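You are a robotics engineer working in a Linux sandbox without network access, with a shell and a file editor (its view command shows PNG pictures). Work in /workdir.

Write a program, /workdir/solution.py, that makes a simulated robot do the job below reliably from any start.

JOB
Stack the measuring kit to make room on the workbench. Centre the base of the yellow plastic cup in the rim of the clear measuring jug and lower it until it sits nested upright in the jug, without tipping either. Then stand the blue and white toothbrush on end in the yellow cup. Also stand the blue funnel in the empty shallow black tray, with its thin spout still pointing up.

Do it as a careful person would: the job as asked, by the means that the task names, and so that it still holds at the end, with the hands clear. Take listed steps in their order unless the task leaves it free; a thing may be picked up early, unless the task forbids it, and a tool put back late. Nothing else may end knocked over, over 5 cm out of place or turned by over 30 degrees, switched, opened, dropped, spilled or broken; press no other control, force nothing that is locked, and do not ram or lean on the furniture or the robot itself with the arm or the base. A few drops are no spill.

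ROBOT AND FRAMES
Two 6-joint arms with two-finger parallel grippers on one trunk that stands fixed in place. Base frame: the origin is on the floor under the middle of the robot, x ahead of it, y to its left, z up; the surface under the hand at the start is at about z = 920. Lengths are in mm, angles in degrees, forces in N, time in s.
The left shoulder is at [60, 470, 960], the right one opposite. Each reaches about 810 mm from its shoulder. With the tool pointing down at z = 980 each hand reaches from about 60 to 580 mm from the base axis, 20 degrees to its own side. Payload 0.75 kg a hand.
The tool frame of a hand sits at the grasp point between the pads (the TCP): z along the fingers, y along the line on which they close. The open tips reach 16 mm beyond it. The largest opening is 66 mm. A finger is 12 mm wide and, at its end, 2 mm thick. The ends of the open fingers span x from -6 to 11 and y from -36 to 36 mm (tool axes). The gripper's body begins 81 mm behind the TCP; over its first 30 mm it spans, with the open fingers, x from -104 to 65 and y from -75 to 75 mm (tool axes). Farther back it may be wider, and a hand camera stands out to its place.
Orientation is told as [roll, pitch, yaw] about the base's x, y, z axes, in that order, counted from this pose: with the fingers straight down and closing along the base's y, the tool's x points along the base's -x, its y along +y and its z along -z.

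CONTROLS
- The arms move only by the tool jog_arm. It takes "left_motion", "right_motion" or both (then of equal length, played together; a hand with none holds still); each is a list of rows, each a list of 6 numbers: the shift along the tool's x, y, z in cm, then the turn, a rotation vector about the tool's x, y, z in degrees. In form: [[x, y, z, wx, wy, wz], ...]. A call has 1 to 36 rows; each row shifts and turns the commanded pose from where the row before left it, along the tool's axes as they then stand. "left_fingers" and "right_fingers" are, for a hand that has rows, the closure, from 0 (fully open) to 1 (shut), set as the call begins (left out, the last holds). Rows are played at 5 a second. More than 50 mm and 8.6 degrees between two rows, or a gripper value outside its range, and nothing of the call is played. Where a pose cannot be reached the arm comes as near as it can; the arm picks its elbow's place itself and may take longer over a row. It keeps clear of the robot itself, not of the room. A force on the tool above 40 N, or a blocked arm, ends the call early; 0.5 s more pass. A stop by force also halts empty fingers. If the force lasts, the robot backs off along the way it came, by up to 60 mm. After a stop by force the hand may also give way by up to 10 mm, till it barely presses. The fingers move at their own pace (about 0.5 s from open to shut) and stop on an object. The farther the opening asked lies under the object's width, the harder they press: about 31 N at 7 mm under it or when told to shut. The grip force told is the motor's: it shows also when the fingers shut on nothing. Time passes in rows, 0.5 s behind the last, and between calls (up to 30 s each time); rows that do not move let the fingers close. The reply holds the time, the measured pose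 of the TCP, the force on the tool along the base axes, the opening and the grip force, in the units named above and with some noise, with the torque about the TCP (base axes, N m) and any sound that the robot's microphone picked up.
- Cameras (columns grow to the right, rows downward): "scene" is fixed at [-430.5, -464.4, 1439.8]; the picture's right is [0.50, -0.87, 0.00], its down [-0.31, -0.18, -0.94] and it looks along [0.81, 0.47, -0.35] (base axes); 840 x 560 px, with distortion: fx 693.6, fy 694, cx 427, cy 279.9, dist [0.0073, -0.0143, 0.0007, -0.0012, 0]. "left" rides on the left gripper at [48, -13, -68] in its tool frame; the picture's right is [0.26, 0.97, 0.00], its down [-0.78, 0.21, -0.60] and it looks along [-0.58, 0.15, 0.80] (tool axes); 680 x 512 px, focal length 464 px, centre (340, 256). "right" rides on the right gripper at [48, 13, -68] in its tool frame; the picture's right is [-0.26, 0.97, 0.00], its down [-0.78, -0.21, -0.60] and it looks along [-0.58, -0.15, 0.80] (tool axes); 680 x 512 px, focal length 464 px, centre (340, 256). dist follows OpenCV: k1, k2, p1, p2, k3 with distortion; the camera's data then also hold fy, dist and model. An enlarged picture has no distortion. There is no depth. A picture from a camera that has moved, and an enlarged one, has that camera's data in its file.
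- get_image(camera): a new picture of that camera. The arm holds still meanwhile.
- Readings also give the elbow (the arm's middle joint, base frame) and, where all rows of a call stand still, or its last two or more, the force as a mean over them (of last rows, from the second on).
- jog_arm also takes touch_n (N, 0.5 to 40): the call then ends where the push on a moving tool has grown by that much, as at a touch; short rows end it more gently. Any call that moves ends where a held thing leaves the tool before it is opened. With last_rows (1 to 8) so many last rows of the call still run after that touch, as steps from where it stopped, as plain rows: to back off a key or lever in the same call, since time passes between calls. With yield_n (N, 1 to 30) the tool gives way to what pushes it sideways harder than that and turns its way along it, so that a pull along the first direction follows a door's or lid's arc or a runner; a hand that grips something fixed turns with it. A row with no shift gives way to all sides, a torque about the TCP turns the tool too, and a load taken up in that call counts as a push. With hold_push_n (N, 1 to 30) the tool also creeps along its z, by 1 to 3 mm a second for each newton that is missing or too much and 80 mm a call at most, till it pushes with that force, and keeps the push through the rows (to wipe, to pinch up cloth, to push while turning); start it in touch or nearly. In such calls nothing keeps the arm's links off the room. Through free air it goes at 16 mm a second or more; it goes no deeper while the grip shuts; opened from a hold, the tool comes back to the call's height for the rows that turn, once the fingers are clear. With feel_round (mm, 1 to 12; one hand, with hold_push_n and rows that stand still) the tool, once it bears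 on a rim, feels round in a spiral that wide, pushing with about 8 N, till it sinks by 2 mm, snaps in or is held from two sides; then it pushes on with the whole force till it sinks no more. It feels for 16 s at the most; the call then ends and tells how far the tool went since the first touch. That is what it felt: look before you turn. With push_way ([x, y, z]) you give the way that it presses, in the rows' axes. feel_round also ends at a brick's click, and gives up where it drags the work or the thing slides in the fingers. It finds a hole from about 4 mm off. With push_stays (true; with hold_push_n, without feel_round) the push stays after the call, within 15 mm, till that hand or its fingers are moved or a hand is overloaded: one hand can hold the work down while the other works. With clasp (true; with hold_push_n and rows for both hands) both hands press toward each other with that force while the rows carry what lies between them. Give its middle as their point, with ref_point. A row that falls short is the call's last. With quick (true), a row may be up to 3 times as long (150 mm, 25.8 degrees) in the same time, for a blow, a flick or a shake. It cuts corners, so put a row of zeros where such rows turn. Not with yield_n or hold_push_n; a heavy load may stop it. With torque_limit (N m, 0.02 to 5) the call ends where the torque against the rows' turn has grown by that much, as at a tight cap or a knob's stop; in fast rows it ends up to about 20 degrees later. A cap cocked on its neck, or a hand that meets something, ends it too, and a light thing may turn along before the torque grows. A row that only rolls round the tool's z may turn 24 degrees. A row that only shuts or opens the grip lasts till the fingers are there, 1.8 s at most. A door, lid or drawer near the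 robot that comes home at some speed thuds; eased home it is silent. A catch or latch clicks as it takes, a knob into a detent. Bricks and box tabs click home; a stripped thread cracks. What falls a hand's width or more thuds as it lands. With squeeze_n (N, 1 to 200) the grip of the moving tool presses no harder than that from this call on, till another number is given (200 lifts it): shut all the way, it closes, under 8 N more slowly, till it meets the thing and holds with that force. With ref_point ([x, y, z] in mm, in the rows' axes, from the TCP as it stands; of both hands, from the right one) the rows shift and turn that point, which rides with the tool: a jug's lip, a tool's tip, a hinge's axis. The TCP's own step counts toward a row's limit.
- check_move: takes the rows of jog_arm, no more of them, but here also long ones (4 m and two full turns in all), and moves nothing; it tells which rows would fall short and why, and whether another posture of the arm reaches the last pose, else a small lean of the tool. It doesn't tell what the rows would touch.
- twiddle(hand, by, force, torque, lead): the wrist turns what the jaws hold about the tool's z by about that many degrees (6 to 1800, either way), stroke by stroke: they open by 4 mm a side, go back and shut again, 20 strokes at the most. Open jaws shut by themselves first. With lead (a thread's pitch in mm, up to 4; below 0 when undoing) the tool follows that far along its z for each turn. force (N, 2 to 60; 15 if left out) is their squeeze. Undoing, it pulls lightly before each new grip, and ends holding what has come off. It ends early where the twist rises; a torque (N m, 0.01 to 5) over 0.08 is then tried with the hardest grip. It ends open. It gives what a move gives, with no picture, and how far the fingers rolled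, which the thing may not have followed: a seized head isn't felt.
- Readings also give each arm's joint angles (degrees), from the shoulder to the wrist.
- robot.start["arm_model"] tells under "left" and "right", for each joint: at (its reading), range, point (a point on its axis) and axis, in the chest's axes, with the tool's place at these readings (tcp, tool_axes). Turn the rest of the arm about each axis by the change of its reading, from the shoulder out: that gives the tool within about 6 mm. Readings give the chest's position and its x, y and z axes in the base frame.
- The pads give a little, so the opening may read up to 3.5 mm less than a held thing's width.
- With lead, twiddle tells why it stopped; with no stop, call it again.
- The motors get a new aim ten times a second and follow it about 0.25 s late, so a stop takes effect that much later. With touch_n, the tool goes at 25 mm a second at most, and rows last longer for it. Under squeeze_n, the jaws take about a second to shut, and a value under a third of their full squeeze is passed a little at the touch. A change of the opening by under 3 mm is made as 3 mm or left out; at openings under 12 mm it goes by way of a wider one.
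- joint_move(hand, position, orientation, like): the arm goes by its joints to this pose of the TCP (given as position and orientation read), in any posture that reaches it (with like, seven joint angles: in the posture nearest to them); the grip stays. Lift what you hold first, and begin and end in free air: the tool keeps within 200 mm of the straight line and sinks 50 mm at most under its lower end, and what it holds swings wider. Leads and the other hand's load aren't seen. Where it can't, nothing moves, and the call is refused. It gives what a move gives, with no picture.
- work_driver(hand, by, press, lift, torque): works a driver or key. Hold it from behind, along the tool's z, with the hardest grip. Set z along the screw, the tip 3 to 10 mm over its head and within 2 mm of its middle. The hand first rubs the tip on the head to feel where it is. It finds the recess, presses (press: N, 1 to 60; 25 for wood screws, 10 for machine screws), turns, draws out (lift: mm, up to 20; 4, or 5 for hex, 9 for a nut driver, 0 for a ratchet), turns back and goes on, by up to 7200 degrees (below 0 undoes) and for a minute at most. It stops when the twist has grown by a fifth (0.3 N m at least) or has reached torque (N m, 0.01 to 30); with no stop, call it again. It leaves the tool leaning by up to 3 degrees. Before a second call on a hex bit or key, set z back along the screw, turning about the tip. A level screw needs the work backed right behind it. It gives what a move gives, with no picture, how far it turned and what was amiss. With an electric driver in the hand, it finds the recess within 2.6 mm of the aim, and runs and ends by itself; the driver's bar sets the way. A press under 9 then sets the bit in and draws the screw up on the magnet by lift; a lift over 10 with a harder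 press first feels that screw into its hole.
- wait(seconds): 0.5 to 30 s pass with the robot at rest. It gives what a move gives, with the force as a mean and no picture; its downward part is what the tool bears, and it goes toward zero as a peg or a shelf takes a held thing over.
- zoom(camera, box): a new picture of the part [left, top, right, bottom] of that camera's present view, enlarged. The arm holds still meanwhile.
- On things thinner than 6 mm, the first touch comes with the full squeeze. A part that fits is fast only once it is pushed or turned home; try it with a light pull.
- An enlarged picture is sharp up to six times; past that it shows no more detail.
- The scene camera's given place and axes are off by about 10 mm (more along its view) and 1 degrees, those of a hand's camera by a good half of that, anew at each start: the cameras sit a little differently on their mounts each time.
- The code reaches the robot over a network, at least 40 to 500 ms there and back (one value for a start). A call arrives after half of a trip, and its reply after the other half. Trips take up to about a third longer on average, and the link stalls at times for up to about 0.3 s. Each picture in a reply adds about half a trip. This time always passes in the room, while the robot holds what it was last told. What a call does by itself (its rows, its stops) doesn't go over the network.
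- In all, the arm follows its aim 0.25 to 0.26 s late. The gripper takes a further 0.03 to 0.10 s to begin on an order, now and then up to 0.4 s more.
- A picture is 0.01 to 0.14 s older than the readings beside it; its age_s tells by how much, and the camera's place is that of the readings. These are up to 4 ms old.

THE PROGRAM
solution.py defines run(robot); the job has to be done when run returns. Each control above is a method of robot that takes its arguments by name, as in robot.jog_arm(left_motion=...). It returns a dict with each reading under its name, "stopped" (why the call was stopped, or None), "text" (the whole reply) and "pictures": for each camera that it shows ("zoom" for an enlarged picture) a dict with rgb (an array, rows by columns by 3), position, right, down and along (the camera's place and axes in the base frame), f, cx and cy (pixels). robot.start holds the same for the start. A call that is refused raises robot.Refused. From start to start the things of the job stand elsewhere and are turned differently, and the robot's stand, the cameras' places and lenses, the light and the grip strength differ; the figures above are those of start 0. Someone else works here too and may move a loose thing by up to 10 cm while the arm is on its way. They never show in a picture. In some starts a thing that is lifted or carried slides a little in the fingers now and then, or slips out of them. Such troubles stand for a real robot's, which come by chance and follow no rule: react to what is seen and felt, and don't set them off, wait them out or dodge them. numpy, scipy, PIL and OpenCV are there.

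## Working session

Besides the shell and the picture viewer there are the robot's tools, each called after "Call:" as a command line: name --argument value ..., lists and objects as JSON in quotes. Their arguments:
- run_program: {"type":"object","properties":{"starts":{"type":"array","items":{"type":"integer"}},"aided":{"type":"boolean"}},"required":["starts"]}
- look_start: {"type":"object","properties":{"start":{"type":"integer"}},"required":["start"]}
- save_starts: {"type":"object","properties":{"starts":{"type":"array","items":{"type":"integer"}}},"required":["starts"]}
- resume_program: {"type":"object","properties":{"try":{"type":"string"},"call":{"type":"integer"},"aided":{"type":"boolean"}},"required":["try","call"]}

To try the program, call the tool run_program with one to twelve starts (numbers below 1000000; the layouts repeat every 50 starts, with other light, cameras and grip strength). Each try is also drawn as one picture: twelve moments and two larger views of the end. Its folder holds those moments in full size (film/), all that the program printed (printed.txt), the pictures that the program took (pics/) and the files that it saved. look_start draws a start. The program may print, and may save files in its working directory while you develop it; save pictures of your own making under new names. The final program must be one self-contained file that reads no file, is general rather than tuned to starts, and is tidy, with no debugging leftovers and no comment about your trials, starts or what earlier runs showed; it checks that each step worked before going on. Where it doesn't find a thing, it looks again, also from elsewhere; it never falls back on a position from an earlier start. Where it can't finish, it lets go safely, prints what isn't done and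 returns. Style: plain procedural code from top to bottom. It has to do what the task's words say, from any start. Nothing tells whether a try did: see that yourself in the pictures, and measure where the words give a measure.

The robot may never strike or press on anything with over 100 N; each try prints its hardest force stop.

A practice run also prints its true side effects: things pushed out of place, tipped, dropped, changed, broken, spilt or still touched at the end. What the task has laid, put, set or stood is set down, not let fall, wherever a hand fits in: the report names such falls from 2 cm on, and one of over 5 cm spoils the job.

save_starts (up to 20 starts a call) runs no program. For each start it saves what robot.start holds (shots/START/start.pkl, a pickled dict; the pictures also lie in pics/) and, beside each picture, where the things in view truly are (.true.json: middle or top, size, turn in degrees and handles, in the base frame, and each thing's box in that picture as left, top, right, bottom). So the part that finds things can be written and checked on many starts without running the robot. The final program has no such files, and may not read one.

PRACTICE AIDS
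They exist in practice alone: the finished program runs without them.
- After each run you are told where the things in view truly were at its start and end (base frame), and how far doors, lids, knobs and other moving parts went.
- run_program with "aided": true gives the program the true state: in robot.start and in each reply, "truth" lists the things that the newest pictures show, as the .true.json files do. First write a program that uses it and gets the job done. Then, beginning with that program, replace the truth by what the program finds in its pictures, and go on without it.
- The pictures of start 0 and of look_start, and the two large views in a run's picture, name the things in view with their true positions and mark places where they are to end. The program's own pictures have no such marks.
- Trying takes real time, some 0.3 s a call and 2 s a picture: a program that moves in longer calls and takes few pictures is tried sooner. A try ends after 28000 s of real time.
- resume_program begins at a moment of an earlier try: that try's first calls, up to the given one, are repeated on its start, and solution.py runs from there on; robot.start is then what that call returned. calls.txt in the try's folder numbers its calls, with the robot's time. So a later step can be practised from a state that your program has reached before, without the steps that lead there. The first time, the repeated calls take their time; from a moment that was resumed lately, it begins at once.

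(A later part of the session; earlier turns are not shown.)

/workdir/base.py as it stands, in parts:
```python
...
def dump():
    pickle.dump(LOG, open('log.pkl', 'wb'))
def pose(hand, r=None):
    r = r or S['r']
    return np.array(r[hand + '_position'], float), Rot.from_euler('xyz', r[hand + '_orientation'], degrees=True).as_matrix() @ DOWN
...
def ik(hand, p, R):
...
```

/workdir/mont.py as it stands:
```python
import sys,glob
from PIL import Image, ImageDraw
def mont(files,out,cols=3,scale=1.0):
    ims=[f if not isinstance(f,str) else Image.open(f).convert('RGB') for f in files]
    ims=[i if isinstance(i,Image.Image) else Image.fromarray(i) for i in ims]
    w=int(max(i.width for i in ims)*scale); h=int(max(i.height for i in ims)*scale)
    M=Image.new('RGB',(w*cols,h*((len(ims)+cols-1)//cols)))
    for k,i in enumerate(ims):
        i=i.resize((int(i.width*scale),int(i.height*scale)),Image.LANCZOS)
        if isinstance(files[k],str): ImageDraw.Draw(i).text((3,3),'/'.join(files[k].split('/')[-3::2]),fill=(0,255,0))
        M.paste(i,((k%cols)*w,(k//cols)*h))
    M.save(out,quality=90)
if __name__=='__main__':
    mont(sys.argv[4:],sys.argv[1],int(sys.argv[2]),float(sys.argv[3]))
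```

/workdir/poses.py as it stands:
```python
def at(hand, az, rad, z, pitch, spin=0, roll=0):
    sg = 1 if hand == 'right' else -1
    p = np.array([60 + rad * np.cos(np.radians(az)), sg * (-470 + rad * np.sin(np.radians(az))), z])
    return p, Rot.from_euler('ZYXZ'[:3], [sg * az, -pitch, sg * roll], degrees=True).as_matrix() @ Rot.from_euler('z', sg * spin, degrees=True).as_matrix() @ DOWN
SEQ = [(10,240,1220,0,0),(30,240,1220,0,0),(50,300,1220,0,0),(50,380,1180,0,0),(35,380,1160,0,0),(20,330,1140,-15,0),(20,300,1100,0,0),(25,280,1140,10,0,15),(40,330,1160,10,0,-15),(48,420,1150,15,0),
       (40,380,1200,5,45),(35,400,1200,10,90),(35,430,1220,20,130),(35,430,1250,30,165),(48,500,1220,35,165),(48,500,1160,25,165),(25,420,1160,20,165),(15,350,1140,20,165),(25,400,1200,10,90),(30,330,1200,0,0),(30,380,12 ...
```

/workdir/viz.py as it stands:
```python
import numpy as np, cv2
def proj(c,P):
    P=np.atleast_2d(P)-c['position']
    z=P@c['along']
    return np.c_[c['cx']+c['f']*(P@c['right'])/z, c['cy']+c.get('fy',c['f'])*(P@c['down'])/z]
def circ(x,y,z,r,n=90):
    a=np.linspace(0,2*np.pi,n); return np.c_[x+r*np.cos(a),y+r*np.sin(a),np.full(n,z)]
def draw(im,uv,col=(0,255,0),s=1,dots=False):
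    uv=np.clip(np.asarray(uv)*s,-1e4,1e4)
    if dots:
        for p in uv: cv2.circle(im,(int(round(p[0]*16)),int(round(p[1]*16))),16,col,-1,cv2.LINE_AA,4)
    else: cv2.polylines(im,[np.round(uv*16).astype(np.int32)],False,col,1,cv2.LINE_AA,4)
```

Call:
run_program --starts '[0,3,12]' --aided true

```text
start 0: the program ran to its end; ended at 79 s after 88 calls; force stops 0; side effects: none; picture: runs/004_start0/film.png
truly, at the start (base frame, mm): plastic cup middle [450.0, -270.0, 970.0], turned -90.0 degrees; jug top [411.0, -86.0, 924.0], turned 126.0 degrees; cleaning toothbrush middle [332.0, -357.0, 928.0], turned 171.0 degrees; beaker top [450.0, -270.0, 924.0], turned -90.0 degrees; funnel middle [376.0, 361.0, 982.0], turned 55.0 degrees; draining tray top [404.0, 136.0, 922.0], turned 88.0 degrees; hex key middle [350.0, -490.0, 922.0], turned -10.0 degrees; usb stick middle [490.0, -510.0, 924.0], turned -30.0 degrees; wet cube middle [570.0, -480.0, 939.0], turned -70.0 degrees; wet pawn middle [570.0, -400.0, 949.0], turned -90.0 degrees; smudged paper towel middle [374.0, -736.0, 922.0], its own corners [[278.0, -563.0, 923.0], [208.0, -832.0, 896.0], [470.0, -909.0, 923.0], [547.0, -640.0, 923.0]], 100% lying open; drip tray middle [630.0, -440.0, 929.0], turned -90.0 degrees; washer start key middle [619.0, -275.0, 966.0], slid to -0.0 (shut 0.0, open 2.0); silicone mat middle [418.0, -797.0, 921.0], its own corners [[270.0, -557.0, 921.0], [254.0, -1026.0, 921.0], [566.0, -1037.0, 921.0], [582.0, -568.0, 921.0]], 100% lying open; draining tray middle [404.0, 136.0, 929.0], turned 88.0 degrees; curing box door middle [624.0, 203.0, 1113.0], turned to 0.0 degrees (shut 0.0, open 110.0)
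truly, at the end (base frame, mm): plastic cup middle [450.0, -270.0, 970.0], turned -90.0 degrees; jug top [411.0, -86.0, 924.0], turned 126.0 degrees; cleaning toothbrush middle [332.0, -357.0, 928.0], turned 171.0 degrees; beaker top [450.0, -270.0, 924.0], turned -90.0 degrees; funnel middle [454.0, 342.0, 982.0], turned 59.0 degrees; draining tray top [404.0, 136.0, 922.0], turned 88.0 degrees; hex key middle [350.0, -490.0, 922.0], turned -10.0 degrees; measuring jug middle [402.0, -74.0, 992.0], turned 126.0 degrees; draining tray middle [404.0, 136.0, 929.0], turned 88.0 degrees; curing box door middle [624.0, 203.0, 1113.0], turned to 0.0 degrees (shut 0.0, open 110.0); usb stick middle [490.0, -510.0, 924.0], turned -30.0 degrees; wet pawn middle [570.0, -400.0, 949.0], turned -90.0 degrees; wet cube middle [570.0, -480.0, 939.0], turned -70.0 degrees; tongs middle [560.0, 179.0, 935.0], turned -90.0 degrees; washer start key middle [619.0, -275.0, 966.0], slid to -0.0 (shut 0.0, open 2.0); curing box timer dial middle [608.0, 195.0, 966.0], turned to 0.0 degrees (shut 0.0, open 180.0)
truly, parts that move: washer start key slides from 0 (shut) to 2 (open) mm: -0 at the start, -0 to -0 on the way, -0 at the end; curing box door turns from 0 (shut) to 110 (open) degrees: 0 at the start, 0 to 0 on the way, 0 at the end; washer timer dial turns from 0 (shut) to 180 (open) degrees: 0 at the start, 0 to 0 on the way, 0 at the end; curing box start key slides from 0 (shut) to 2 (open) mm: -0 at the start, -0 to -0 on the way, -0 at the end; curing box timer dial turns from 0 (shut) to 180 (open) degrees: 0 at the start, 0 to 0 on the way, 0 at the end
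(10, 240, 1220, 0, 0) [-1.1 -2.2 -1.9] None False
(30, 240, 1220, 0, 0) [ 0.3 -1.3 -0.1] None False
(50, 300, 1220, 0, 0) [ 1.1  0.3 -2.8] None False
(50, 380, 1180, 0, 0) [ 0.2 -1.2 -3.7] None False
(35, 380, 1160, 0, 0) [ 3.5  5.  -6.7] None False
(20, 330, 1140, -15, 0) [ 5.8  5.2 -6. ] None False
(20, 300, 1100, 0, 0) [ 2.8  2.5 -4.3] None False
(25, 280, 1140, 10, 0, 15) [ 4.5  3.  -4.5] None False
(40, 330, 1160, 10, 0, -15) [-1.4 -1.6 -2.2] None False
(48, 420, 1150, 15, 0) [-1.7 -2.7 -0.8] None False
(40, 380, 1200, 5, 45) [-2.   1.8  0.4] None False
(35, 400, 1200, 10, 90) [-0.9 -0.4  1.4] None False
(35, 430, 1220, 20, 130) [-2.8  1.6 -0.7] None False
(35, 430, 1250, 30, 165) [  4.6   6.  -10.1] None False
(48, 500, 1220, 35, 165) [ 0.6  1.  -1.4] None False
(48, 500, 1160, 25, 165) [0.6 1.9 4.3] None False
(25, 420, 1160, 20, 165) [ 4.9  6.6 -7.3] None False
(15, 350, 1140, 20, 165) [ 2.9  1.9 -6. ] None False
(25, 400, 1200, 10, 90) [-0.4 -2.6 -1.8] None False
(30, 330, 1200, 0, 0) [ 6.5  3.8 -6.2] None False
(30, 380, 1200, 5, -60) [-1.5 -0.7 -0.2] None False
(30, 240, 1220, 0, 0) [ 4.4  3.6 -1.5] None False

start 3: the program ran to its end; ended at 81 s after 88 calls; force stops 0; side effects: none; picture: runs/004_start3/film.png
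truly, at the start (base frame, mm): plastic cup middle [437.0, -271.0, 970.0], turned -119.0 degrees; jug top [357.0, -50.0, 924.0], turned 105.0 degrees; cleaning toothbrush middle [313.0, -267.0, 928.0], turned -120.0 degrees; beaker top [437.0, -271.0, 924.0], turned -119.0 degrees; funnel middle [378.0, 418.0, 982.0], turned -114.0 degrees; draining tray top [335.0, 221.0, 922.0], turned 88.0 degrees; hex key middle [350.0, -440.0, 922.0], turned -10.0 degrees; usb stick middle [490.0, -460.0, 924.0], turned -30.0 degrees; smudged paper towel middle [374.0, -686.0, 922.0], its own corners [[278.0, -513.0, 923.0], [208.0, -782.0, 896.0], [470.0, -859.0, 923.0], [547.0, -590.0, 923.0]], 100% lying open; draining tray middle [335.0, 221.0, 929.0], turned 88.0 degrees; wet cube middle [570.0, -430.0, 939.0], turned -70.0 degrees; wet pawn middle [570.0, -350.0, 949.0], turned -90.0 degrees; silicone mat middle [418.0, -747.0, 921.0], its own corners [[270.0, -507.0, 921.0], [254.0, -976.0, 921.0], [566.0, -987.0, 921.0], [582.0, -518.0, 921.0]], 100% lying open; curing box door middle [624.0, 253.0, 1113.0], turned to 0.0 degrees (shut 0.0, open 110.0); stained paper towel middle [402.0, -790.0, 923.0], its own corners [[275.0, -643.0, 923.0], [260.0, -923.0, 923.0], [529.0, -937.0, 923.0], [544.0, -657.0, 923.0]], 100% lying open; drip tray middle [630.0, -390.0, 929.0], turned -90.0 degrees
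truly, at the end (base frame, mm): plastic cup middle [437.0, -271.0, 970.0], turned -119.0 degrees; jug top [357.0, -50.0, 924.0], turned 105.0 degrees; cleaning toothbrush middle [313.0, -267.0, 928.0], turned -120.0 degrees; beaker top [437.0, -271.0, 924.0], turned -119.0 degrees; funnel middle [378.0, 418.0, 982.0], turned -114.0 degrees; draining tray top [335.0, 221.0, 922.0], turned 88.0 degrees; draining tray middle [335.0, 221.0, 929.0], turned 88.0 degrees; hex key middle [350.0, -440.0, 922.0], turned -10.0 degrees; curing box door middle [624.0, 253.0, 1113.0], turned to 0.0 degrees (shut 0.0, open 110.0); usb stick middle [490.0, -460.0, 924.0], turned -30.0 degrees; measuring jug middle [353.0, -36.0, 992.0], turned 105.0 degrees; wet pawn middle [570.0, -350.0, 949.0], turned -90.0 degrees; tongs middle [560.0, 229.0, 935.0], turned -90.0 degrees; wet cube middle [570.0, -430.0, 939.0], turned -70.0 degrees; curing box timer dial middle [608.0, 245.0, 966.0], turned to 0.0 degrees (shut 0.0, open 180.0); washer start key middle [619.0, -225.0, 966.0], slid to -0.0 (shut 0.0, open 2.0)
truly, parts that move: curing box door turns from 0 (shut) to 110 (open) degrees: 0 at the start, 0 to 0 on the way, 0 at the end; washer timer dial turns from 0 (shut) to 180 (open) degrees: 0 at the start, 0 to 0 on the way, 0 at the end; washer start key slides from 0 (shut) to 2 (open) mm: -0 at the start, -0 to -0 on the way, -0 at the end; curing box timer dial turns from 0 (shut) to 180 (open) degrees: 0 at the start, 0 to 0 on the way, 0 at the end; curing box start key slides from 0 (shut) to 2 (open) mm: -0 at the start, -0 to -0 on the way, -0 at the end
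(10, 240, 1220, 0, 0) [-2.1 -1.5 -1.3] None False
(30, 240, 1220, 0, 0) [-1.  -1.8 -0.7] None False
(50, 300, 1220, 0, 0) [ 0.4 -4.  -1.6] None False
(50, 380, 1180, 0, 0) [-0.9 -3.7 -3.2] None False
(35, 380, 1160, 0, 0) [  4.7   3.5 -11. ] None False
(20, 330, 1140, -15, 0) [ 5.4  0.8 -7.4] None False
(20, 300, 1100, 0, 0) [ 4.6  0.8 -4.6] None False
(25, 280, 1140, 10, 0, 15) [ 4.7 -0.6 -3.2] None False
(40, 330, 1160, 10, 0, -15) [-3.1 -3.1 -2.3] None False
(48, 420, 1150, 15, 0) [-3.6 -1.8 -2.3] None False
(40, 380, 1200, 5, 45) [-2.5  1.  -2. ] None False
(35, 400, 1200, 10, 90) [-2.5 -0.2 -0.7] None False
(35, 430, 1220, 20, 130) [-2.4  0.3 -2.7] None False
(35, 430, 1250, 30, 165) [  5.1   5.  -11.9] None False
(48, 500, 1220, 35, 165) [-1.1 -2.  -3.9] None False
(48, 500, 1160, 25, 165) [-2.  -0.3  4.4] None False
(25, 420, 1160, 20, 165) [ 5.6  2.  -8.6] None False
(15, 350, 1140, 20, 165) [ 0.5  0.5 -4.8] None False
(25, 400, 1200, 10, 90) [-0.8 -1.9 -2.2] None False
(30, 330, 1200, 0, 0) [ 7.2  1.9 -5.6] None False
(30, 380, 1200, 5, -60) [-2.1 -1.1 -0.2] None False
(30, 240, 1220, 0, 0) [ 5.   4.2 -2.2] None False

start 12: the program ran to its end; ended at 87 s after 88 calls; force stops 0; side effects: none; picture: runs/004_start12/film.png
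truly, at the start (base frame, mm): plastic cup middle [341.0, -299.0, 970.0], turned -144.0 degrees; jug top [399.0, -94.0, 924.0], turned 57.0 degrees; cleaning toothbrush middle [402.0, -393.0, 928.0], turned 173.0 degrees; beaker top [341.0, -299.0, 924.0], turned -144.0 degrees; funnel middle [382.0, 388.0, 982.0], turned -146.0 degrees; hex key middle [350.0, -490.0, 922.0], turned -10.0 degrees; usb stick middle [490.0, -510.0, 924.0], turned -30.0 degrees; wet cube middle [570.0, -480.0, 939.0], turned -70.0 degrees; wet pawn middle [570.0, -400.0, 949.0], turned -90.0 degrees; smudged paper towel middle [374.0, -736.0, 922.0], its own corners [[278.0, -563.0, 923.0], [208.0, -832.0, 896.0], [470.0, -909.0, 923.0], [547.0, -640.0, 923.0]], 100% lying open; drip tray middle [630.0, -440.0, 929.0], turned -90.0 degrees; draining tray middle [419.0, 156.0, 929.0], turned 70.0 degrees; silicone mat middle [418.0, -797.0, 921.0], its own corners [[270.0, -557.0, 921.0], [254.0, -1026.0, 921.0], [566.0, -1037.0, 921.0], [582.0, -568.0, 921.0]], 100% lying open; curing box door middle [624.0, 203.0, 1113.0], turned to 0.0 degrees (shut 0.0, open 110.0); wet tower middle [670.0, -480.0, 960.0], turned -30.0 degrees; measuring jug middle [407.0, -82.0, 992.0], turned 57.0 degrees
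truly, at the end (base frame, mm): plastic cup middle [341.0, -299.0, 970.0], turned -144.0 degrees; jug top [399.0, -94.0, 924.0], turned 57.0 degrees; cleaning toothbrush middle [402.0, -393.0, 928.0], turned 173.0 degrees; beaker top [341.0, -299.0, 924.0], turned -144.0 degrees; funnel middle [382.0, 388.0, 982.0], turned -146.0 degrees; draining tray top [419.0, 156.0, 922.0], turned 70.0 degrees; hex key middle [350.0, -490.0, 922.0], turned -10.0 degrees; measuring jug middle [407.0, -82.0, 992.0], turned 57.0 degrees; draining tray middle [419.0, 156.0, 929.0], turned 70.0 degrees; curing box door middle [624.0, 203.0, 1113.0], turned to 0.0 degrees (shut 0.0, open 110.0); usb stick middle [490.0, -510.0, 924.0], turned -30.0 degrees; wet pawn middle [570.0, -400.0, 949.0], turned -90.0 degrees; wet cube middle [570.0, -480.0, 939.0], turned -70.0 degrees; tongs middle [560.0, 179.0, 935.0], turned -90.0 degrees; washer start key middle [619.0, -275.0, 966.0], slid to -0.0 (shut 0.0, open 2.0); washer timer dial middle [608.0, -205.0, 966.0], turned to 0.0 degrees (shut 0.0, open 180.0)
truly, parts that move: curing box door turns from 0 (shut) to 110 (open) degrees: 0 at the start, 0 to 0 on the way, 0 at the end; washer start key slides from 0 (shut) to 2 (open) mm: -0 at the start, -0 to -0 on the way, -0 at the end; washer timer dial turns from 0 (shut) to 180 (open) degrees: 0 at the start, 0 to 0 on the way, 0 at the end; curing box start key slides from 0 (shut) to 2 (open) mm: -0 at the start, -0 to -0 on the way, -0 at the end; curing box timer dial turns from 0 (shut) to 180 (open) degrees: 0 at the start, 0 to 0 on the way, 0 at the end
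(10, 240, 1220, 0, 0) [-2.4 -0.9 -3. ] None False
(30, 240, 1220, 0, 0) [-2.7 -1.7 -0.8] None False
(50, 300, 1220, 0, 0) [-3.9 -2.1 -1.3] None False
(50, 380, 1180, 0, 0) [-4.6 -2.3 -2.2] None False
(35, 380, 1160, 0, 0) [ 1.7  3.9 -8.6] None False
(20, 330, 1140, -15, 0) [ 5.4  3.7 -7.8] None False
(20, 300, 1100, 0, 0) [ 3.3  0.6 -3.9] None False
(25, 280, 1140, 10, 0, 15) [ 3.8  0.6 -3.1] None False
(40, 330, 1160, 10, 0, -15) [-3.  -2.7 -2.6] None False
(48, 420, 1150, 15, 0) [-2.7 -1.9 -3.8] None False
(40, 380, 1200, 5, 45) [-3.3  1.4 -1.6] None False
(35, 400, 1200, 10, 90) [-3.6  0.7  0.2] None False
(35, 430, 1220, 20, 130) [-3.2  0.9 -2.5] None False
(35, 430, 1250, 30, 165) [  5.6   6.5 -12. ] None False
(48, 500, 1220, 35, 165) [-2.4 -0.7 -2.7] None False
(48, 500, 1160, 25, 165) [-0.5  1.7  4.4] None False
(25, 420, 1160, 20, 165) [ 5.4  4.1 -8.8] None False
(15, 350, 1140, 20, 165) [ 3.8  1.9 -6.1] None False
(25, 400, 1200, 10, 90) [-1.  -0.6 -0.6] None False
(30, 330, 1200, 0, 0) [ 7.2  3.4 -6. ] None False
(30, 380, 1200, 5, -60) [-2.2 -0.6 -1.3] None False
(30, 240, 1220, 0, 0) [ 6.   4.  -2.8] None False
```

```bash
cd /workdir; python3 mont.py v/a.jpg 4 0.55 $(ls runs/004_start12/pics/*right.png | tail -n +2 | sed -n '1p;2p;3p;6p;7p;10p;12p;13p;14p;15p;16p;18p')
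```

```text
(no output)
```

View /workdir/v/a.jpg

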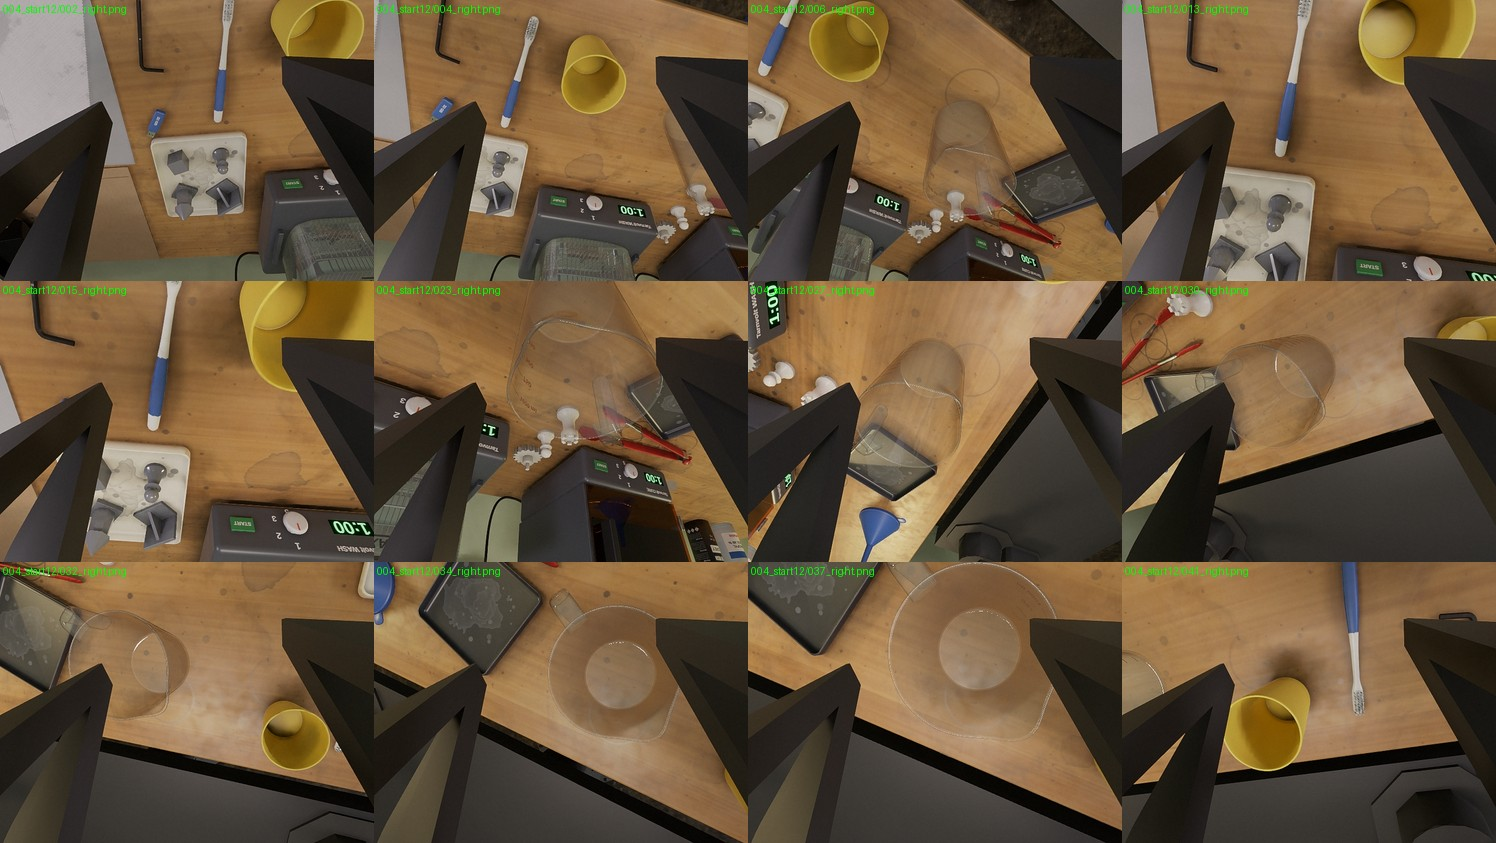

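```bash
cd /workdir; cat > ba.py <<'E'
from base import *
from viz import *
from mont import mont
import cv2
from scipy.optimize import least_squares
Z=920.
def views(run,hand):
    L=pickle.load(open(f'runs/{run}/log.pkl','rb')); V=[]; last=None; prev=None
    for n,a,r in L:
        if 'right_position' in r: prev=last; last=r
        if hand in r.get('pictures',{}):
            c=dict(r['pictures'][hand]); c['q']=np.array(last[hand+'_joint angles']); c['p'],c['R']=pose(hand,last); c['gap']=last[hand+'_finger_gap']
            c['qprev']=np.array((prev or last)[hand+'_joint angles']); c['F']=last[hand+'_contact_force']
            c['C']=np.c_[c['right'],c['down'],c['along']]; u,_,vt=np.linalg.svd(c['C']); c['C']=u@vt
            c['K']=np.array([[c['f'],0,c['cx']],[0,c['f'],c['cy']],[0,0,1]]); c['truth']=r.get('truth')
            V.append(c)
    return V
def wood(rgb):
    f=cv2.GaussianBlur(rgb,(0,0),1.5).astype(np.float32)+1
    r,g,b=f[...,0],f[...,1],f[...,2]
    m=(r>70)&(r/g>1.12)&(r/g<1.7)&(g/b>1.12)&(g/b<2.4)
    m=cv2.morphologyEx(m.astype(np.uint8),cv2.MORPH_CLOSE,np.ones((11,11),np.uint8))
    return cv2.erode(m,np.ones((7,7),np.uint8),borderValue=0)
X0,Y0,NX,NY=200,-750,650,1500
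def ortho(c,pos,C):
    H=c['K']@C.T@np.c_[[0,1,0],[1,0,0],np.array([X0,Y0,Z])-pos]
    g=np.log(c['rgb'].astype(np.float32)@np.float32([.4,.4,.2])+10); m=wood(c['rgb'])
    w=lambda a,fl: cv2.warpPerspective(a,H,(NY,NX),flags=fl|cv2.WARP_INVERSE_MAP)
    yy,xx=np.mgrid[:NX,:NY]; dep=H[2,0]*xx+H[2,1]*yy+H[2,2]
    M=(w(m,cv2.INTER_NEAREST)*((dep>50)&(dep<650))).astype(np.float32); G=w(cv2.GaussianBlur(g,(0,0),.7),cv2.INTER_LINEAR)
    B=lambda a,s: cv2.GaussianBlur(a*M,(0,0),s)/(cv2.GaussianBlur(M,(0,0),s)+1e-4)
    D=np.clip(B(G,1.0)-B(G,5),-.08,.08)*M
    return D,M,H
def match(A,B,sr=30,h=14):
    Da,Ma,Ha=A; Db,Mb,Hb=B
    m=cv2.erode((Ma*Mb).astype(np.uint8),np.ones((15,15),np.uint8))
    m[:h+sr]=0;m[-h-sr:]=0;m[:,:h+sr]=0;m[:,-h-sr:]=0
    if m.sum()<4000: return None
    k=cv2.goodFeaturesToTrack(Da,120,0.01,12,mask=m,blockSize=7)
    if k is None: return None
    P=[];Q=[]
    for x,y in k[:,0].astype(int):
        s=cv2.matchTemplate(Db[y-h-sr:y+h+sr+1,x-h-sr:x+h+sr+1],Da[y-h:y+h+1,x-h:x+h+1],cv2.TM_CCOEFF_NORMED)
        _,v,_,(i,j)=cv2.minMaxLoc(s)
        if v>0.65 and 0<i<2*sr and 0<j<2*sr:
            dx=.5*(s[j,i-1]-s[j,i+1])/(s[j,i-1]+s[j,i+1]-2*v-1e-9); dy=.5*(s[j-1,i]-s[j+1,i])/(s[j-1,i]+s[j+1,i]-2*v-1e-9)
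            P.append((x,y));Q.append((x+i-sr+dx,y+j-sr+dy))
    if len(P)<10: return None
    P=np.float32(P);Q=np.float32(Q)
    T,inl=cv2.estimateAffine2D(P,Q,ransacReprojThreshold=2.0)
    inl=inl.ravel()>0
    if inl.sum()<9: return None
    return cv2.perspectiveTransform(P[inl][None],Ha)[0],cv2.perspectiveTransform(Q[inl][None],Hb)[0]
def back(c,pos,C,uv,z=Z):
    d=np.c_[(uv-[c['cx'],c['cy']])/c['f'],np.ones(len(uv))]@C.T
    return pos+d*((z-pos[2])/d[:,2])[:,None]
def allmatch(V,poses,sr=30):
    O=[ortho(c,*p) for c,p in zip(V,poses)]; M=[]
    for i in range(len(V)):
        for j in range(i):
            m=match(O[i],O[j],sr)
            if m: M.append((i,j,*m))
    return M
def solve_free(V,M,x0=None):
    n=len(V)
    def P(x): 
        x=x.reshape(n,6); R=Rot.from_rotvec(x[:,3:],degrees=True).as_matrix()
        return [(c['position']+x[i,:3],R[i]@c['C']) for i,c in enumerate(V)]
    def res(x):
        p=P(x); r=[]
        for i,j,a,b in M:
            e=(back(V[i],*p[i],a)-back(V[j],*p[j],b))[:,:2].ravel()/.5
            r.append(e/np.sqrt(np.sqrt(1+e*e/2)))
        return np.concatenate(r+[(x.reshape(n,6)/[8,8,8,5,5,5]).ravel()])
    s=least_squares(res,np.zeros(6*n) if x0 is None else x0,max_nfev=15)
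    return s.x,P(s.x),s.fun
if __name__=='__main__':
    import sys
    for run in sys.argv[1:]:
      for hand in ('right','left'):
        V=views(run,hand); poses=[(c['position'],c['C']) for c in V]
        M=allmatch(V,poses); x,poses,f=solve_free(V,M)
        M=allmatch(V,poses,8); x,poses,f=solve_free(V,M,x)
        print(run,hand,len(M),np.median(np.abs(f))*.5)
        pickle.dump((M,x,poses),open(f'runs/{run}/ba_{hand}.pkl','wb'))
        if hand=='right' and run==sys.argv[1]:
          for i,c in enumerate(V):
            e=x.reshape(-1,6)[i]; dR=Rot.from_rotvec(e[3:],degrees=True).as_matrix()
            print(i,c['q'][[0,1,3,4,5,6]].round(),sum(len(m[2]) for m in M if i in m[:2]),e.round(1),'tool',(c['R'].T@e[3:]).round(1),'tcp',(poses[i][0]+dR@(c['p']-c['position'])-c['p']).round(1))
E
time python3 ba.py 004_start0 004_start3 004_start12
```

```text
004_start0 right 217 0.10681646291571684
0 [  0. -19.  91.  -0. 109.  -0.] 865 [ 14.1  29.3 -46.    1.6   1.6  -2.5] tool [-1.6  1.6  2.5] tcp [ 11.6  29.3 -47.6]
1 [ 10. -15.  74.  -0. 121.   0.] 1202 [ 14.8  22.2 -55.7   1.3   1.8  -2.2] tool [-1.6  1.6  2.2] tcp [ 12.4  21.9 -57.4]
2 [ 30. -14.  74.  -0. 121.   0.] 1714 [ 18.2   9.3 -55.7   0.7   2.1  -2.3] tool [-1.7  1.5  2.2] tcp [ 16.1   8.4 -57.3]
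3 [ 50.  -3.  62.  -0. 121.   0.] 1428 [ 19.1  -8.7 -54.3   0.1   2.2  -2.2] tool [-1.7  1.4  2.2] tcp [ 17.4 -10.1 -55.8]
4 [ 50.  10.  54.  -0. 117.  -0.] 1145 [  9.6 -17.1 -47.3   0.1   2.2  -2.3] tool [-1.8  1.4  2.3] tcp [  8.  -18.6 -48.8]
5 [ 36.  10.  59.  -0. 113.  -0.] 1467 [ -1.1  -5.2 -44.4   0.6   2.1  -2.4] tool [-1.8  1.4  2.4] tcp [ -3.   -6.4 -45.9]
6 [ 21.   8.  67.  -0. 121.   0.] 1180 [ -1.3  10.7 -42.5   0.2   1.7  -2.4] tool [-1.4  1.5  2.1] tcp [ -3.7   9.8 -43.4]
7 [20. -9. 94. -0. 97.  0.] 1071 [  5.4  13.2 -35.4   1.2   2.   -2.9] tool [-1.9  1.5  2.8] tcp [  3.1  12.3 -37. ]
8 [ 14. -18.  96.  16.  96. -10.] 1622 [ 10.3  13.7 -40.6   1.4   3.   -2.1] tool [-2.1  1.4  2.9] tcp [  8.2  13.3 -42.6]
9 [ 50.  -9.  83. -16.  98.   7.] 1317 [ 10.9  -5.6 -44.3   1.5   2.1  -2.8] tool [-2.   1.4  2.9] tcp [  9.5  -7.2 -46.2]
10 [48.  4. 69. -1. 93.  0.] 839 [  3.9 -18.3 -41.8   0.9   3.   -2.4] tool [-2.1  1.4  3. ] tcp [  2.6 -19.7 -43.9]
11 [ 41.   9.  51.  -0. 116. -44.] 1082 [  0.8  -5.3 -52.4   0.6   2.4  -2.2] tool [-2.3 -0.2  2.4] tcp [ -0.   -5.5 -52.8]
12 [ 35.   9.  51.  -1. 110. -90.] 1052 [ -9.7  -0.7 -54.5   1.1   2.4  -2.2] tool [-1.4 -1.8  2.5] tcp [-10.4   0.8 -53.2]
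13 [  36.   10.   47.   -1.  103. -130.] 652 [-16.   -5.6 -59.5   1.6   2.7  -2. ] tool [ 0.3 -2.4  2.8] tcp [-18.   -2.8 -57.3]
14 [  36.    6.   51.   -1.   94. -165.] 859 [-17.   -9.3 -64.5   2.1   2.9  -1.7] tool [ 1.8 -1.7  3.1] tcp [-20.4  -5.8 -62.9]
15 [  48.   13.   48.   -1.   84. -165.] 462 [-14.3 -30.1 -60.8   1.7   3.6  -1.6] tool [ 1.8 -1.7  3.5] tcp [-18.7 -27.2 -59.2]
16 [  48.   15.   53.   -1.   86. -165.] 406 [-16.2 -30.9 -50.8   1.4   3.2  -2.1] tool [ 1.8 -1.6  3.3] tcp [-20.2 -28.  -49.1]
17 [  26.    3.   71.   -1.   88. -165.] 1122 [-22.4   3.5 -50.2   2.1   2.4  -2.4] tool [ 1.6 -1.8  3.3] tcp [-25.    7.6 -48.3]
18 [  15.  -12.   91.   -0.   82. -165.] 740 [-12.9  19.8 -47.1   2.6   2.1  -2.5] tool [ 1.6 -1.9  3.3] tcp [-14.8  24.3 -45.3]
19 [ 25.   8.  52.  -1. 109. -90.] 1023 [-13.4  11.  -54.4   1.4   2.2  -2.2] tool [-1.4 -1.8  2.5] tcp [-13.9  12.6 -53.2]
20 [ 30.   3.  60.  -1. 118.  -0.] 1758 [  3.9   2.3 -51.1   0.7   2.1  -2.3] tool [-1.7  1.5  2.2] tcp [  1.8   1.4 -52.7]
21 [ 30.   8.  52.   0. 115.  60.] 1113 [ -4.5  -6.6 -51.7   1.1   2.2  -2.2] tool [0.2 2.3 2.3] tcp [ -8.4  -6.7 -53.9]
22 [ 30. -14.  73.  -0. 121.   1.] 1731 [ 17.8   8.4 -55.4   0.8   2.1  -2.2] tool [-1.7  1.5  2.2] tcp [ 15.6   7.6 -57. ]
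004_start0 left 154 0.1171268520754554
004_start3 right 218 0.13130220473123236
004_start3 left 203 0.1586116003408499
004_start12 right 215 0.11136316835494763
004_start12 left 183 0.11837127906112258
real	3m30.155s
user	4m4.494s
sys	0m2.364s
```

```bash
cd /workdir; cat > ba2.py <<'E'
from ba import *
def rz(a): c,s=np.cos(a),np.sin(a); return np.array([[c,-s,0],[s,c,0],[0,0,1]])
def ry(a): c,s=np.cos(a),np.sin(a); return np.array([[c,0,s],[0,1,0],[-s,0,c]])
def chain(hand,q):
    sg=1 if hand=='right' else -1; q=np.radians(q)
    R=rz(sg*q[0]); p0=np.array([60,-470*sg,960.]); ax=[sg*R[:,2],R[:,1]]; pt=[p0,p0]
    R=R@ry(q[1]); p1=p0+R@[60,0,300]; ax.append(R[:,1]); pt.append(p1)
    R=R@ry(q[2]); p2=p1+R@[0,0,300]; ax.append(sg*R[:,2]); pt.append(p2)
    R=R@rz(sg*q[3]); ax.append(R[:,1]); pt.append(p2)
    R=R@ry(q[4]); ax.append(sg*R[:,2]); pt.append(p2)
    R=R@rz(sg*q[5]); p3=p2+R[:,2]*200
    return np.array(ax),np.array(pt),p3,R
def grav(hand,q):
    ax,pt,p3,R=chain(hand,q)
    cs=[(pt[1]*.35+pt[2]*.65,.8,1),(pt[2]*.65+pt[3]*.35,.32,2),(pt[2]*.2+pt[3]*.8,.41,3),(pt[3]+R[:,2]*45,.12,4),(pt[3]+R[:,2]*110-R[:,0]*10,.65,5)]
    t=np.zeros(6)
    for c,m,k in cs:
        for j in range(k+1): t[j]+=ax[j]@np.cross(c-pt[j],[0,0,-9.81*m])/1000
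    return t
def prep(V,hand):
    for c in V:
        q=c['q'][[0,1,3,4,5,6]]; c['q6']=q; c['g']=grav(hand,q); c['dir']=np.tanh((q-c['qprev'][[0,1,3,4,5,6]])/.5)
        _,_,p,R=chain(hand,q); c['fk']=(p,R)
def model(V,hand,x,extra=None):
    out=[]
    for i,c in enumerate(V):
        dq=x[:6]+x[6:12]*c['g']+x[12:18]*c['dir']+x[26:32]*np.tanh(c['g']/.05)+x[32:38]*np.radians(c['q6'])
        _,_,p,R=chain(hand,c['q6']+dq); p0,R0=c['fk']
        dR=R@R0.T; tp=c['p']+p-p0; tR=dR@c['R']
        pos=tp+dR@(c['position']-c['p'])+tR@x[18:21]; C=dR@c['C']@Rot.from_rotvec(x[21:24],degrees=True).as_matrix()
        out.append((pos,C,tp,tR))
    return out
def resid(V,M,P,f=0,dz=0):
    r=[]
    for i,j,a,b in M:
        ca=dict(cx=340,cy=256,f=V[i]['f']*(1+f/100))
        X=back(ca,P[i][0],P[i][1],a,Z+dz); Y=(X-P[j][0])@P[j][1]
        dj=Y[:,2:]; di=((X-P[i][0])@P[i][1])[:,2:]
        e=(Y[:,:2]/dj*ca['f']+[340,256]-b)/np.sqrt((1+(di/dj)**2)/2)
        r.append(e.ravel())
    return np.concatenate(r)
def fit(V,M,hand,sig):
    idx=np.nonzero(sig)[0]
    def X(y): x=np.zeros(len(sig)); x[idx]=y*sig[idx]; return x
    def res(y):
        x=X(y); e=resid(V,M,model(V,hand,x),x[24],x[25])/.5
        return np.r_[e/np.sqrt(np.sqrt(1+e*e/2)),y]
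    s=least_squares(res,np.zeros(len(idx)),max_nfev=20)
    x=X(s.x); return x,np.median(np.abs(resid(V,M,model(V,hand,x),x[24],x[25])))
if __name__=='__main__':
  np.set_printoptions(suppress=True,linewidth=200,precision=2)
  for run in ('004_start0','004_start3','004_start12'):
    for hand in ('right','left'):
        V=views(run,hand); prep(V,hand); M,x,poses=pickle.load(open(f'runs/{run}/ba_{hand}.pkl','rb'))
        M=[(i,j,a[:12].astype(float),b[:12].astype(float)) for i,j,a,b in M]
        print(run,hand,'free',np.median(np.abs(resid(V,M,poses))))
        for name in ('off','off+g','off+g+bl','all'):
            sig=np.zeros(38); sig[:6]=2; sig[18:21]=4; sig[21:24]=1
            if name!='off': sig[6:12]=[0,1,1,2,2,2]
            if name in('off+g+bl','all'): sig[26:32]=[0,0,0,.5,.5,.5]; sig[12:18]=.5
            if name=='all': sig[24]=2; sig[25]=3; sig[32:38]=1
            x,e=fit(V,M,hand,sig)
            print('  ',name,round(e,3),'off',x[:6],'g',x[7:12],'cam',x[18:24], *(['\n       dir',x[12:18],'gs',x[29:32],'f,z',x[24:26],'sc',x[32:38]] if 'bl' in name or name=='all' else []))
E
time python3 ba2.py
```

```text
004_start0 right free 0.13492755587534946
   off 0.311 off [-16.2   -0.12   0.18   1.65   1.31   3.35] g [0. 0. 0. 0. 0.] cam [ 2.39 -2.37 -4.07  0.06 -0.27  0.37]
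   off+g 0.314 off [-14.24  -0.23   0.1    1.65   1.36   4.65] g [-0.    0.    0.21  0.28  1.91] cam [ 2.45 -3.48 -2.79  0.07  0.5  -0.69]
   off+g+bl 0.291 off [-12.21  -0.21   0.16   1.67   1.3    1.66] g [-0.   -0.    0.27  0.2  -0.29] cam [ 2.05 -1.   -3.18  0.05 -1.25  1.69] 
       dir [-0.02 -0.03 -0.02  0.    0.01 -0.  ] gs [-0.01  0.    0.04] f,z [0. 0.] sc [0. 0. 0. 0. 0. 0.]
   all 0.268 off [-11.69  -0.9    0.4    1.66   1.71   2.74] g [ 0.19 -0.38 -0.97  0.11  0.12] cam [ 2.61 -1.96 -3.56  0.06 -0.62  0.86] 
       dir [-0.02 -0.04 -0.02  0.    0.01 -0.01] gs [ 0.04  0.   -0.06] f,z [-0.11 -0.27] sc [ 0.21 -0.88  0.43 -0.61 -0.09  0.03]
004_start0 left free 0.14568668612537194
   off 0.286 off [ 1.96  0.02  0.11 -0.91  1.11  0.48] g [0. 0. 0. 0. 0.] cam [ 0.5   0.72 -4.41 -0.44 -1.05  1.82]
   off+g 0.274 off [ 2.51  0.01  0.17 -0.9   1.14  0.72] g [ 0.01 -0.01  0.04 -0.1   2.31] cam [ 0.54  0.91 -4.58 -0.45 -1.19  2.  ]
   off+g+bl 0.244 off [ 1.99 -0.05  0.4  -0.9   1.06  1.39] g [ 0.01 -0.05  0.22  0.07  0.17] cam [ 0.55  1.46 -4.98 -0.4  -1.58  2.52] 
       dir [ 0.   -0.03 -0.01  0.   -0.    0.03] gs [-0.03 -0.03  0.11] f,z [0. 0.] sc [0. 0. 0. 0. 0. 0.]
   all 0.238 off [ 1.31  0.91  0.07 -0.9   1.29  0.81] g [-0.21  0.13 -0.48  0.    0.32] cam [-0.35  1.09 -3.8  -0.41 -1.22  2.07] 
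       dir [ 0.   -0.03 -0.01  0.01 -0.    0.03] gs [-0.   -0.04  0.2 ] f,z [-0.34  0.78] sc [-0.06  1.11 -0.19 -0.47 -0.09  0.  ]
004_start3 right free 0.17692317355676745
   off 0.532 off [13.63  0.06  0.05  1.39 -0.31  4.9 ] g [0. 0. 0. 0. 0.] cam [ 4.85 -3.2   4.96 -0.23  4.51 -4.48]
   off+g 0.515 off [11.93 -0.39  0.32  1.4  -0.3   4.96] g [ 0.02 -0.05  0.51  0.47  1.82] cam [ 4.24 -3.16  7.19 -0.19  4.52 -4.55]
   off+g+bl 0.397 off [16.94 -0.35  0.68  1.37 -0.49  6.77] g [ 0.02 -0.11  1.    0.43 -0.76] cam [ 4.3  -4.92  5.91 -0.08  5.64 -6.05] 
       dir [-0.02 -0.02 -0.04 -0.01 -0.03 -0.05] gs [-0.12 -0.03 -0.24] f,z [0. 0.] sc [0. 0. 0. 0. 0. 0.]
   all 0.318 off [ 8.16 -2.4   2.91  1.43  1.49  6.59] g [ 0.43 -0.66 11.24 -0.78 -0.4 ] cam [ 4.75 -4.48  3.42 -0.05  5.46 -5.86] 
       dir [-0.03 -0.03 -0.04 -0.05 -0.03 -0.08] gs [-0.82 -0.01 -0.27] f,z [0.22 4.53] sc [ 0.05 -2.67 -0.3   5.62 -0.92  0.03]
004_start3 left free 0.21302653405928562
   off 0.686 off [-0.6   0.07  0.21 -0.04 -2.1  -0.5 ] g [0. 0. 0. 0. 0.] cam [-0.88  5.56  3.16  0.21 -2.05  2.11]
   off+g 0.661 off [-2.98 -0.19  0.14 -0.03 -1.89 -2.91] g [0.02 0.01 0.56 0.11 3.66] cam [-1.63  3.57  4.97  0.2  -0.6   0.19]
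   off+g+bl 0.482 off [-11.8   -0.25   0.88  -0.09  -2.18  -0.82] g [ 0.01 -0.12  1.09  0.54  0.36] cam [-1.78  5.31  3.97  0.35 -1.86  1.88] 
       dir [-0.03  0.   -0.04 -0.03 -0.04 -0.04] gs [-0.14 -0.13 -0.2 ] f,z [0. 0.] sc [0. 0. 0. 0. 0. 0.]
   all 0.471 off [-11.65  -0.43   1.06  -0.07  -1.65  -0.81] g [ 0.01 -0.09  6.04  0.18  0.11] cam [-1.86  5.18  3.83  0.35 -1.86  1.89] 
       dir [-0.04 -0.01 -0.04 -0.04 -0.04 -0.05] gs [-0.46 -0.12 -0.03] f,z [0.01 1.79] sc [ 0.02 -0.15 -0.2   2.7  -0.21 -0.02]
004_start12 right free 0.13761116100182136
   off 0.255 off [-5.27  0.09 -0.04 -1.26 -0.94  2.57] g [0. 0. 0. 0. 0.] cam [-2.99 -4.27 -1.72 -0.2   0.97 -1.18]
   off+g 0.235 off [-3.54  0.01 -0.25 -1.26 -0.84  2.35] g [-0.    0.03  0.28  0.16  0.77] cam [-3.2  -4.06 -0.42 -0.2   0.84 -1.02]
   off+g+bl 0.213 off [-3.88 -0.04 -0.28 -1.24 -0.77  2.62] g [-0.    0.03  0.07  0.27 -0.2 ] cam [-3.37 -4.27  0.08 -0.19  0.98 -1.22] 
       dir [-0.   -0.02 -0.01  0.   -0.01 -0.  ] gs [ 0.05 -0.03  0.19] f,z [0. 0.] sc [0. 0. 0. 0. 0. 0.]
   all 0.205 off [-2.94  0.08 -0.06 -1.24  0.    2.75] g [-0.05  0.01  0.29 -0.15  0.2 ] cam [-2.97 -4.27 -0.87 -0.2   1.05 -1.31] 
       dir [-0.   -0.02 -0.01 -0.   -0.   -0.01] gs [ 0.02 -0.03  0.24] f,z [0.14 2.34] sc [-0.    0.22 -0.15  0.06 -0.3   0.01]
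004_start12 left free 0.18727219670354908
   off 0.397 off [-2.18  0.18  0.1  -2.03  1.02  0.76] g [0. 0. 0. 0. 0.] cam [-3.86 -0.65  2.66 -0.03  0.46 -1.38]
   off+g 0.341 off [-2.79  0.37  0.32 -2.02  0.88 -0.09] g [ 0.01 -0.02 -0.54 -0.39 -2.03] cam [-3.7  -1.24  0.3  -0.05  0.95 -2.08]
   off+g+bl 0.321 off [-0.78  0.3   0.51 -2.04  0.81 -0.21] g [ 0.01 -0.06 -0.25 -0.35  0.4 ] cam [-3.88 -1.36  0.04 -0.01  1.03 -2.17] 
       dir [ 0.02 -0.02 -0.01  0.01 -0.01  0.03] gs [-0.05  0.   -0.22] f,z [0. 0.] sc [0. 0. 0. 0. 0. 0.]
   all 0.313 off [-2.3  -0.28  0.8  -2.01  0.22  0.73] g [ 0.12  0.01 -1.5  -0.18 -0.05] cam [-3.76 -0.59 -0.11  0.01  0.44 -1.36] 
       dir [ 0.02 -0.01 -0.01  0.01 -0.01  0.04] gs [ 0.06  0.01 -0.1 ] f,z [ 0.11 -0.72] sc [-0.11 -0.81 -0.15 -0.52  0.16 -0.04]
real	0m43.663s
user	1m10.885s
sys	0m0.171s
```

```bash
cd /workdir; cat > t.py <<'E'
from ba2 import *
exec(open('poses.py').read())
np.set_printoptions(suppress=True,linewidth=200,precision=2)
for run in ('004_start0','004_start3','004_start12'):
  for hand in ('right','left'):
    V=views(run,hand); prep(V,hand)
    qc=np.array([V[0]['q6']]+[ik(hand,*at(hand,*s))[[0,1,3,4,5,6]] for s in SEQ]); qm=np.array([c['q6'] for c in V])
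    d=np.diff(qc,axis=0); e=(qm-qc)[1:]; g=np.array([c['g'] for c in V])[1:]
    out=[]
    for j in range(6):
        m=np.abs(d[:,j])>3
        A=np.c_[np.ones(m.sum()),-np.sign(d[m,j])]
        k=np.linalg.lstsq(A,e[m,j],rcond=None)[0]; out.append('%.2f/%.2f(%.2f)'%(k[0],k[1],np.std(A@k-e[m,j])))
    print(run,hand,*out)
    if run=='004_start0' and hand=='right':
        for a,b,c in zip(d,e,g): print(a.round(),b,c[1:3])
E
python3 t.py; python3 - <<'E'
from mont import *
ims=[Image.open(f'/workdir/shots/{i}/pics/000_right.png').crop((100,90,620,330)) for i in (1,2,3,4,5,6)]
ims=[i.point(lambda v:255*(v/255)**.6) for i in ims]
mont(ims,'/workdir/v/a.jpg',2,1.4)
E
```

```text
004_start0 right 0.33/0.29(0.23) 0.73/0.75(0.35) -0.19/0.62(0.43) -0.46/0.65(0.07) 0.13/0.28(0.32) 0.07/0.39(0.20)
[ 10.   5. -17.   0.  12.   0.] [-0.3  -0.38  0.79 -0.3  -0.41  0.  ] [2.75 3.13]
[20.  0.  0.  0.  0.  0.] [-0.1   0.02 -0.01 -0.3   0.09  0.3 ] [2.78 3.11]
[ 20.  12. -12.  -0.   1.  -0.] [ 0.1   0.14  0.59 -0.5  -0.33  0.4 ] [4.01 3.11]
[-0. 13. -8. -0. -5. -0.] [ 0.1   0.18  0.66 -0.5  -0.03 -0.1 ] [5.5  3.25]
[-15.  -2.   7.  -0.  -5.   0.] [ 0.6   1.95 -1.26 -0.5   0.81 -0.2 ] [5.57 3.37]
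[-15.  -2.   8.   0.   9.  -0.] [ 0.6   1.69 -0.97 -0.2  -0.12  0.  ] [5.31 3.3 ]
[  0. -17.  27.   0. -24.   0.] [ 0.5   1.55 -0.73 -0.4   0.58  0.1 ] [3.79 3.59]
[ -7.  -8.   2.  17.  -1. -10.] [ 1.06  1.23 -0.33 -1.02 -0.49  0.7 ] [2.95 3.62]
[ 37.  10. -14. -34.   3.  18.] [-0.1  -0.45  0.82  0.19 -0.37 -0.26] [3.79 3.58]
[ -2.  13. -14.  17.  -7.  -8.] [ 0.5   0.05 -0.04 -1.2   0.88  0.2 ] [5.27 3.65]
[ -8.   4. -18.   0.  23. -45.] [ 0.6   0.23 -0.33 -0.5   0.3   0.5 ] [5.25 3.18]
[ -5.   0.   0.   0.  -5. -45.] [ 0.3  -0.02 -0.14 -0.8   0.16  0.1 ] [5.3  3.21]
[  0.   1.  -4.   0.  -7. -40.] [ 0.7   0.2  -0.28 -0.7   0.58  0.5 ] [5.39 3.21]
[ -0.  -5.   4.  -0.  -9. -35.] [ 0.7   1.72 -0.38 -0.9   0.16  0.4 ] [5.09 3.3 ]
[ 13.   8.  -2.   0. -11.   0.] [ 0.3   0.69 -0.9  -0.7   0.61  0.3 ] [5.98 3.5 ]
[ 0.  3.  5. -0.  2.  0.] [ 0.3   0.4  -1.25 -0.6   0.25  0.1 ] [6.29 3.58]
[-23. -14.  18.   0.   1.  -0.] [ 0.8   1.92 -1.07 -0.6   0.24  0.4 ] [5.09 3.6 ]
[-10. -15.  20.   0.  -5.   0.] [ 0.4   1.14 -0.16 -0.4  -0.07  0.  ] [3.57 3.68]
[ 10.  22. -40.   0.  28.  75.] [ 0.   -0.52  1.16 -0.8  -0.54 -0.5 ] [5.27 3.24]
[ 5. -8. 10. -0.  8. 90.] [ 0.4   1.8  -0.84 -0.7   0.04 -0.2 ] [4.7  3.22]
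[  0.   7. -10.   0.  -3.  60.] [ 0.   -0.17  0.47  0.    0.1  -0.3 ] [5.21 3.18]
[  0. -23.  22.   0.   6. -60.] [ 0.4   1.02 -0.61 -0.2  -0.21  0.8 ] [2.89 3.13]
004_start0 left 0.46/0.43(0.30) 0.70/1.04(0.45) 0.03/0.83(0.47) -0.36/0.65(0.01) 0.08/0.40(0.40) -0.04/0.38(0.16)
004_start3 right 0.10/0.14(0.19) 0.42/0.87(0.32) 0.44/0.61(0.41) -0.56/0.55(0.16) -0.12/0.32(0.36) 0.10/0.37(0.23)
004_start3 left 0.15/0.25(0.23) 0.67/0.92(0.41) -0.01/0.70(0.63) -0.26/0.65(0.16) 0.11/0.24(0.33) 0.09/0.28(0.18)
004_start12 right 0.37/0.11(0.23) 0.56/1.00(0.35) 0.24/0.78(0.31) -0.44/0.32(0.03) -0.00/0.43(0.32) 0.07/0.31(0.14)
004_start12 left 0.33/0.30(0.17) 0.54/0.81(0.29) -0.08/0.51(0.41) -0.26/0.45(0.16) 0.10/0.35(0.27) 0.02/0.26(0.23)
```

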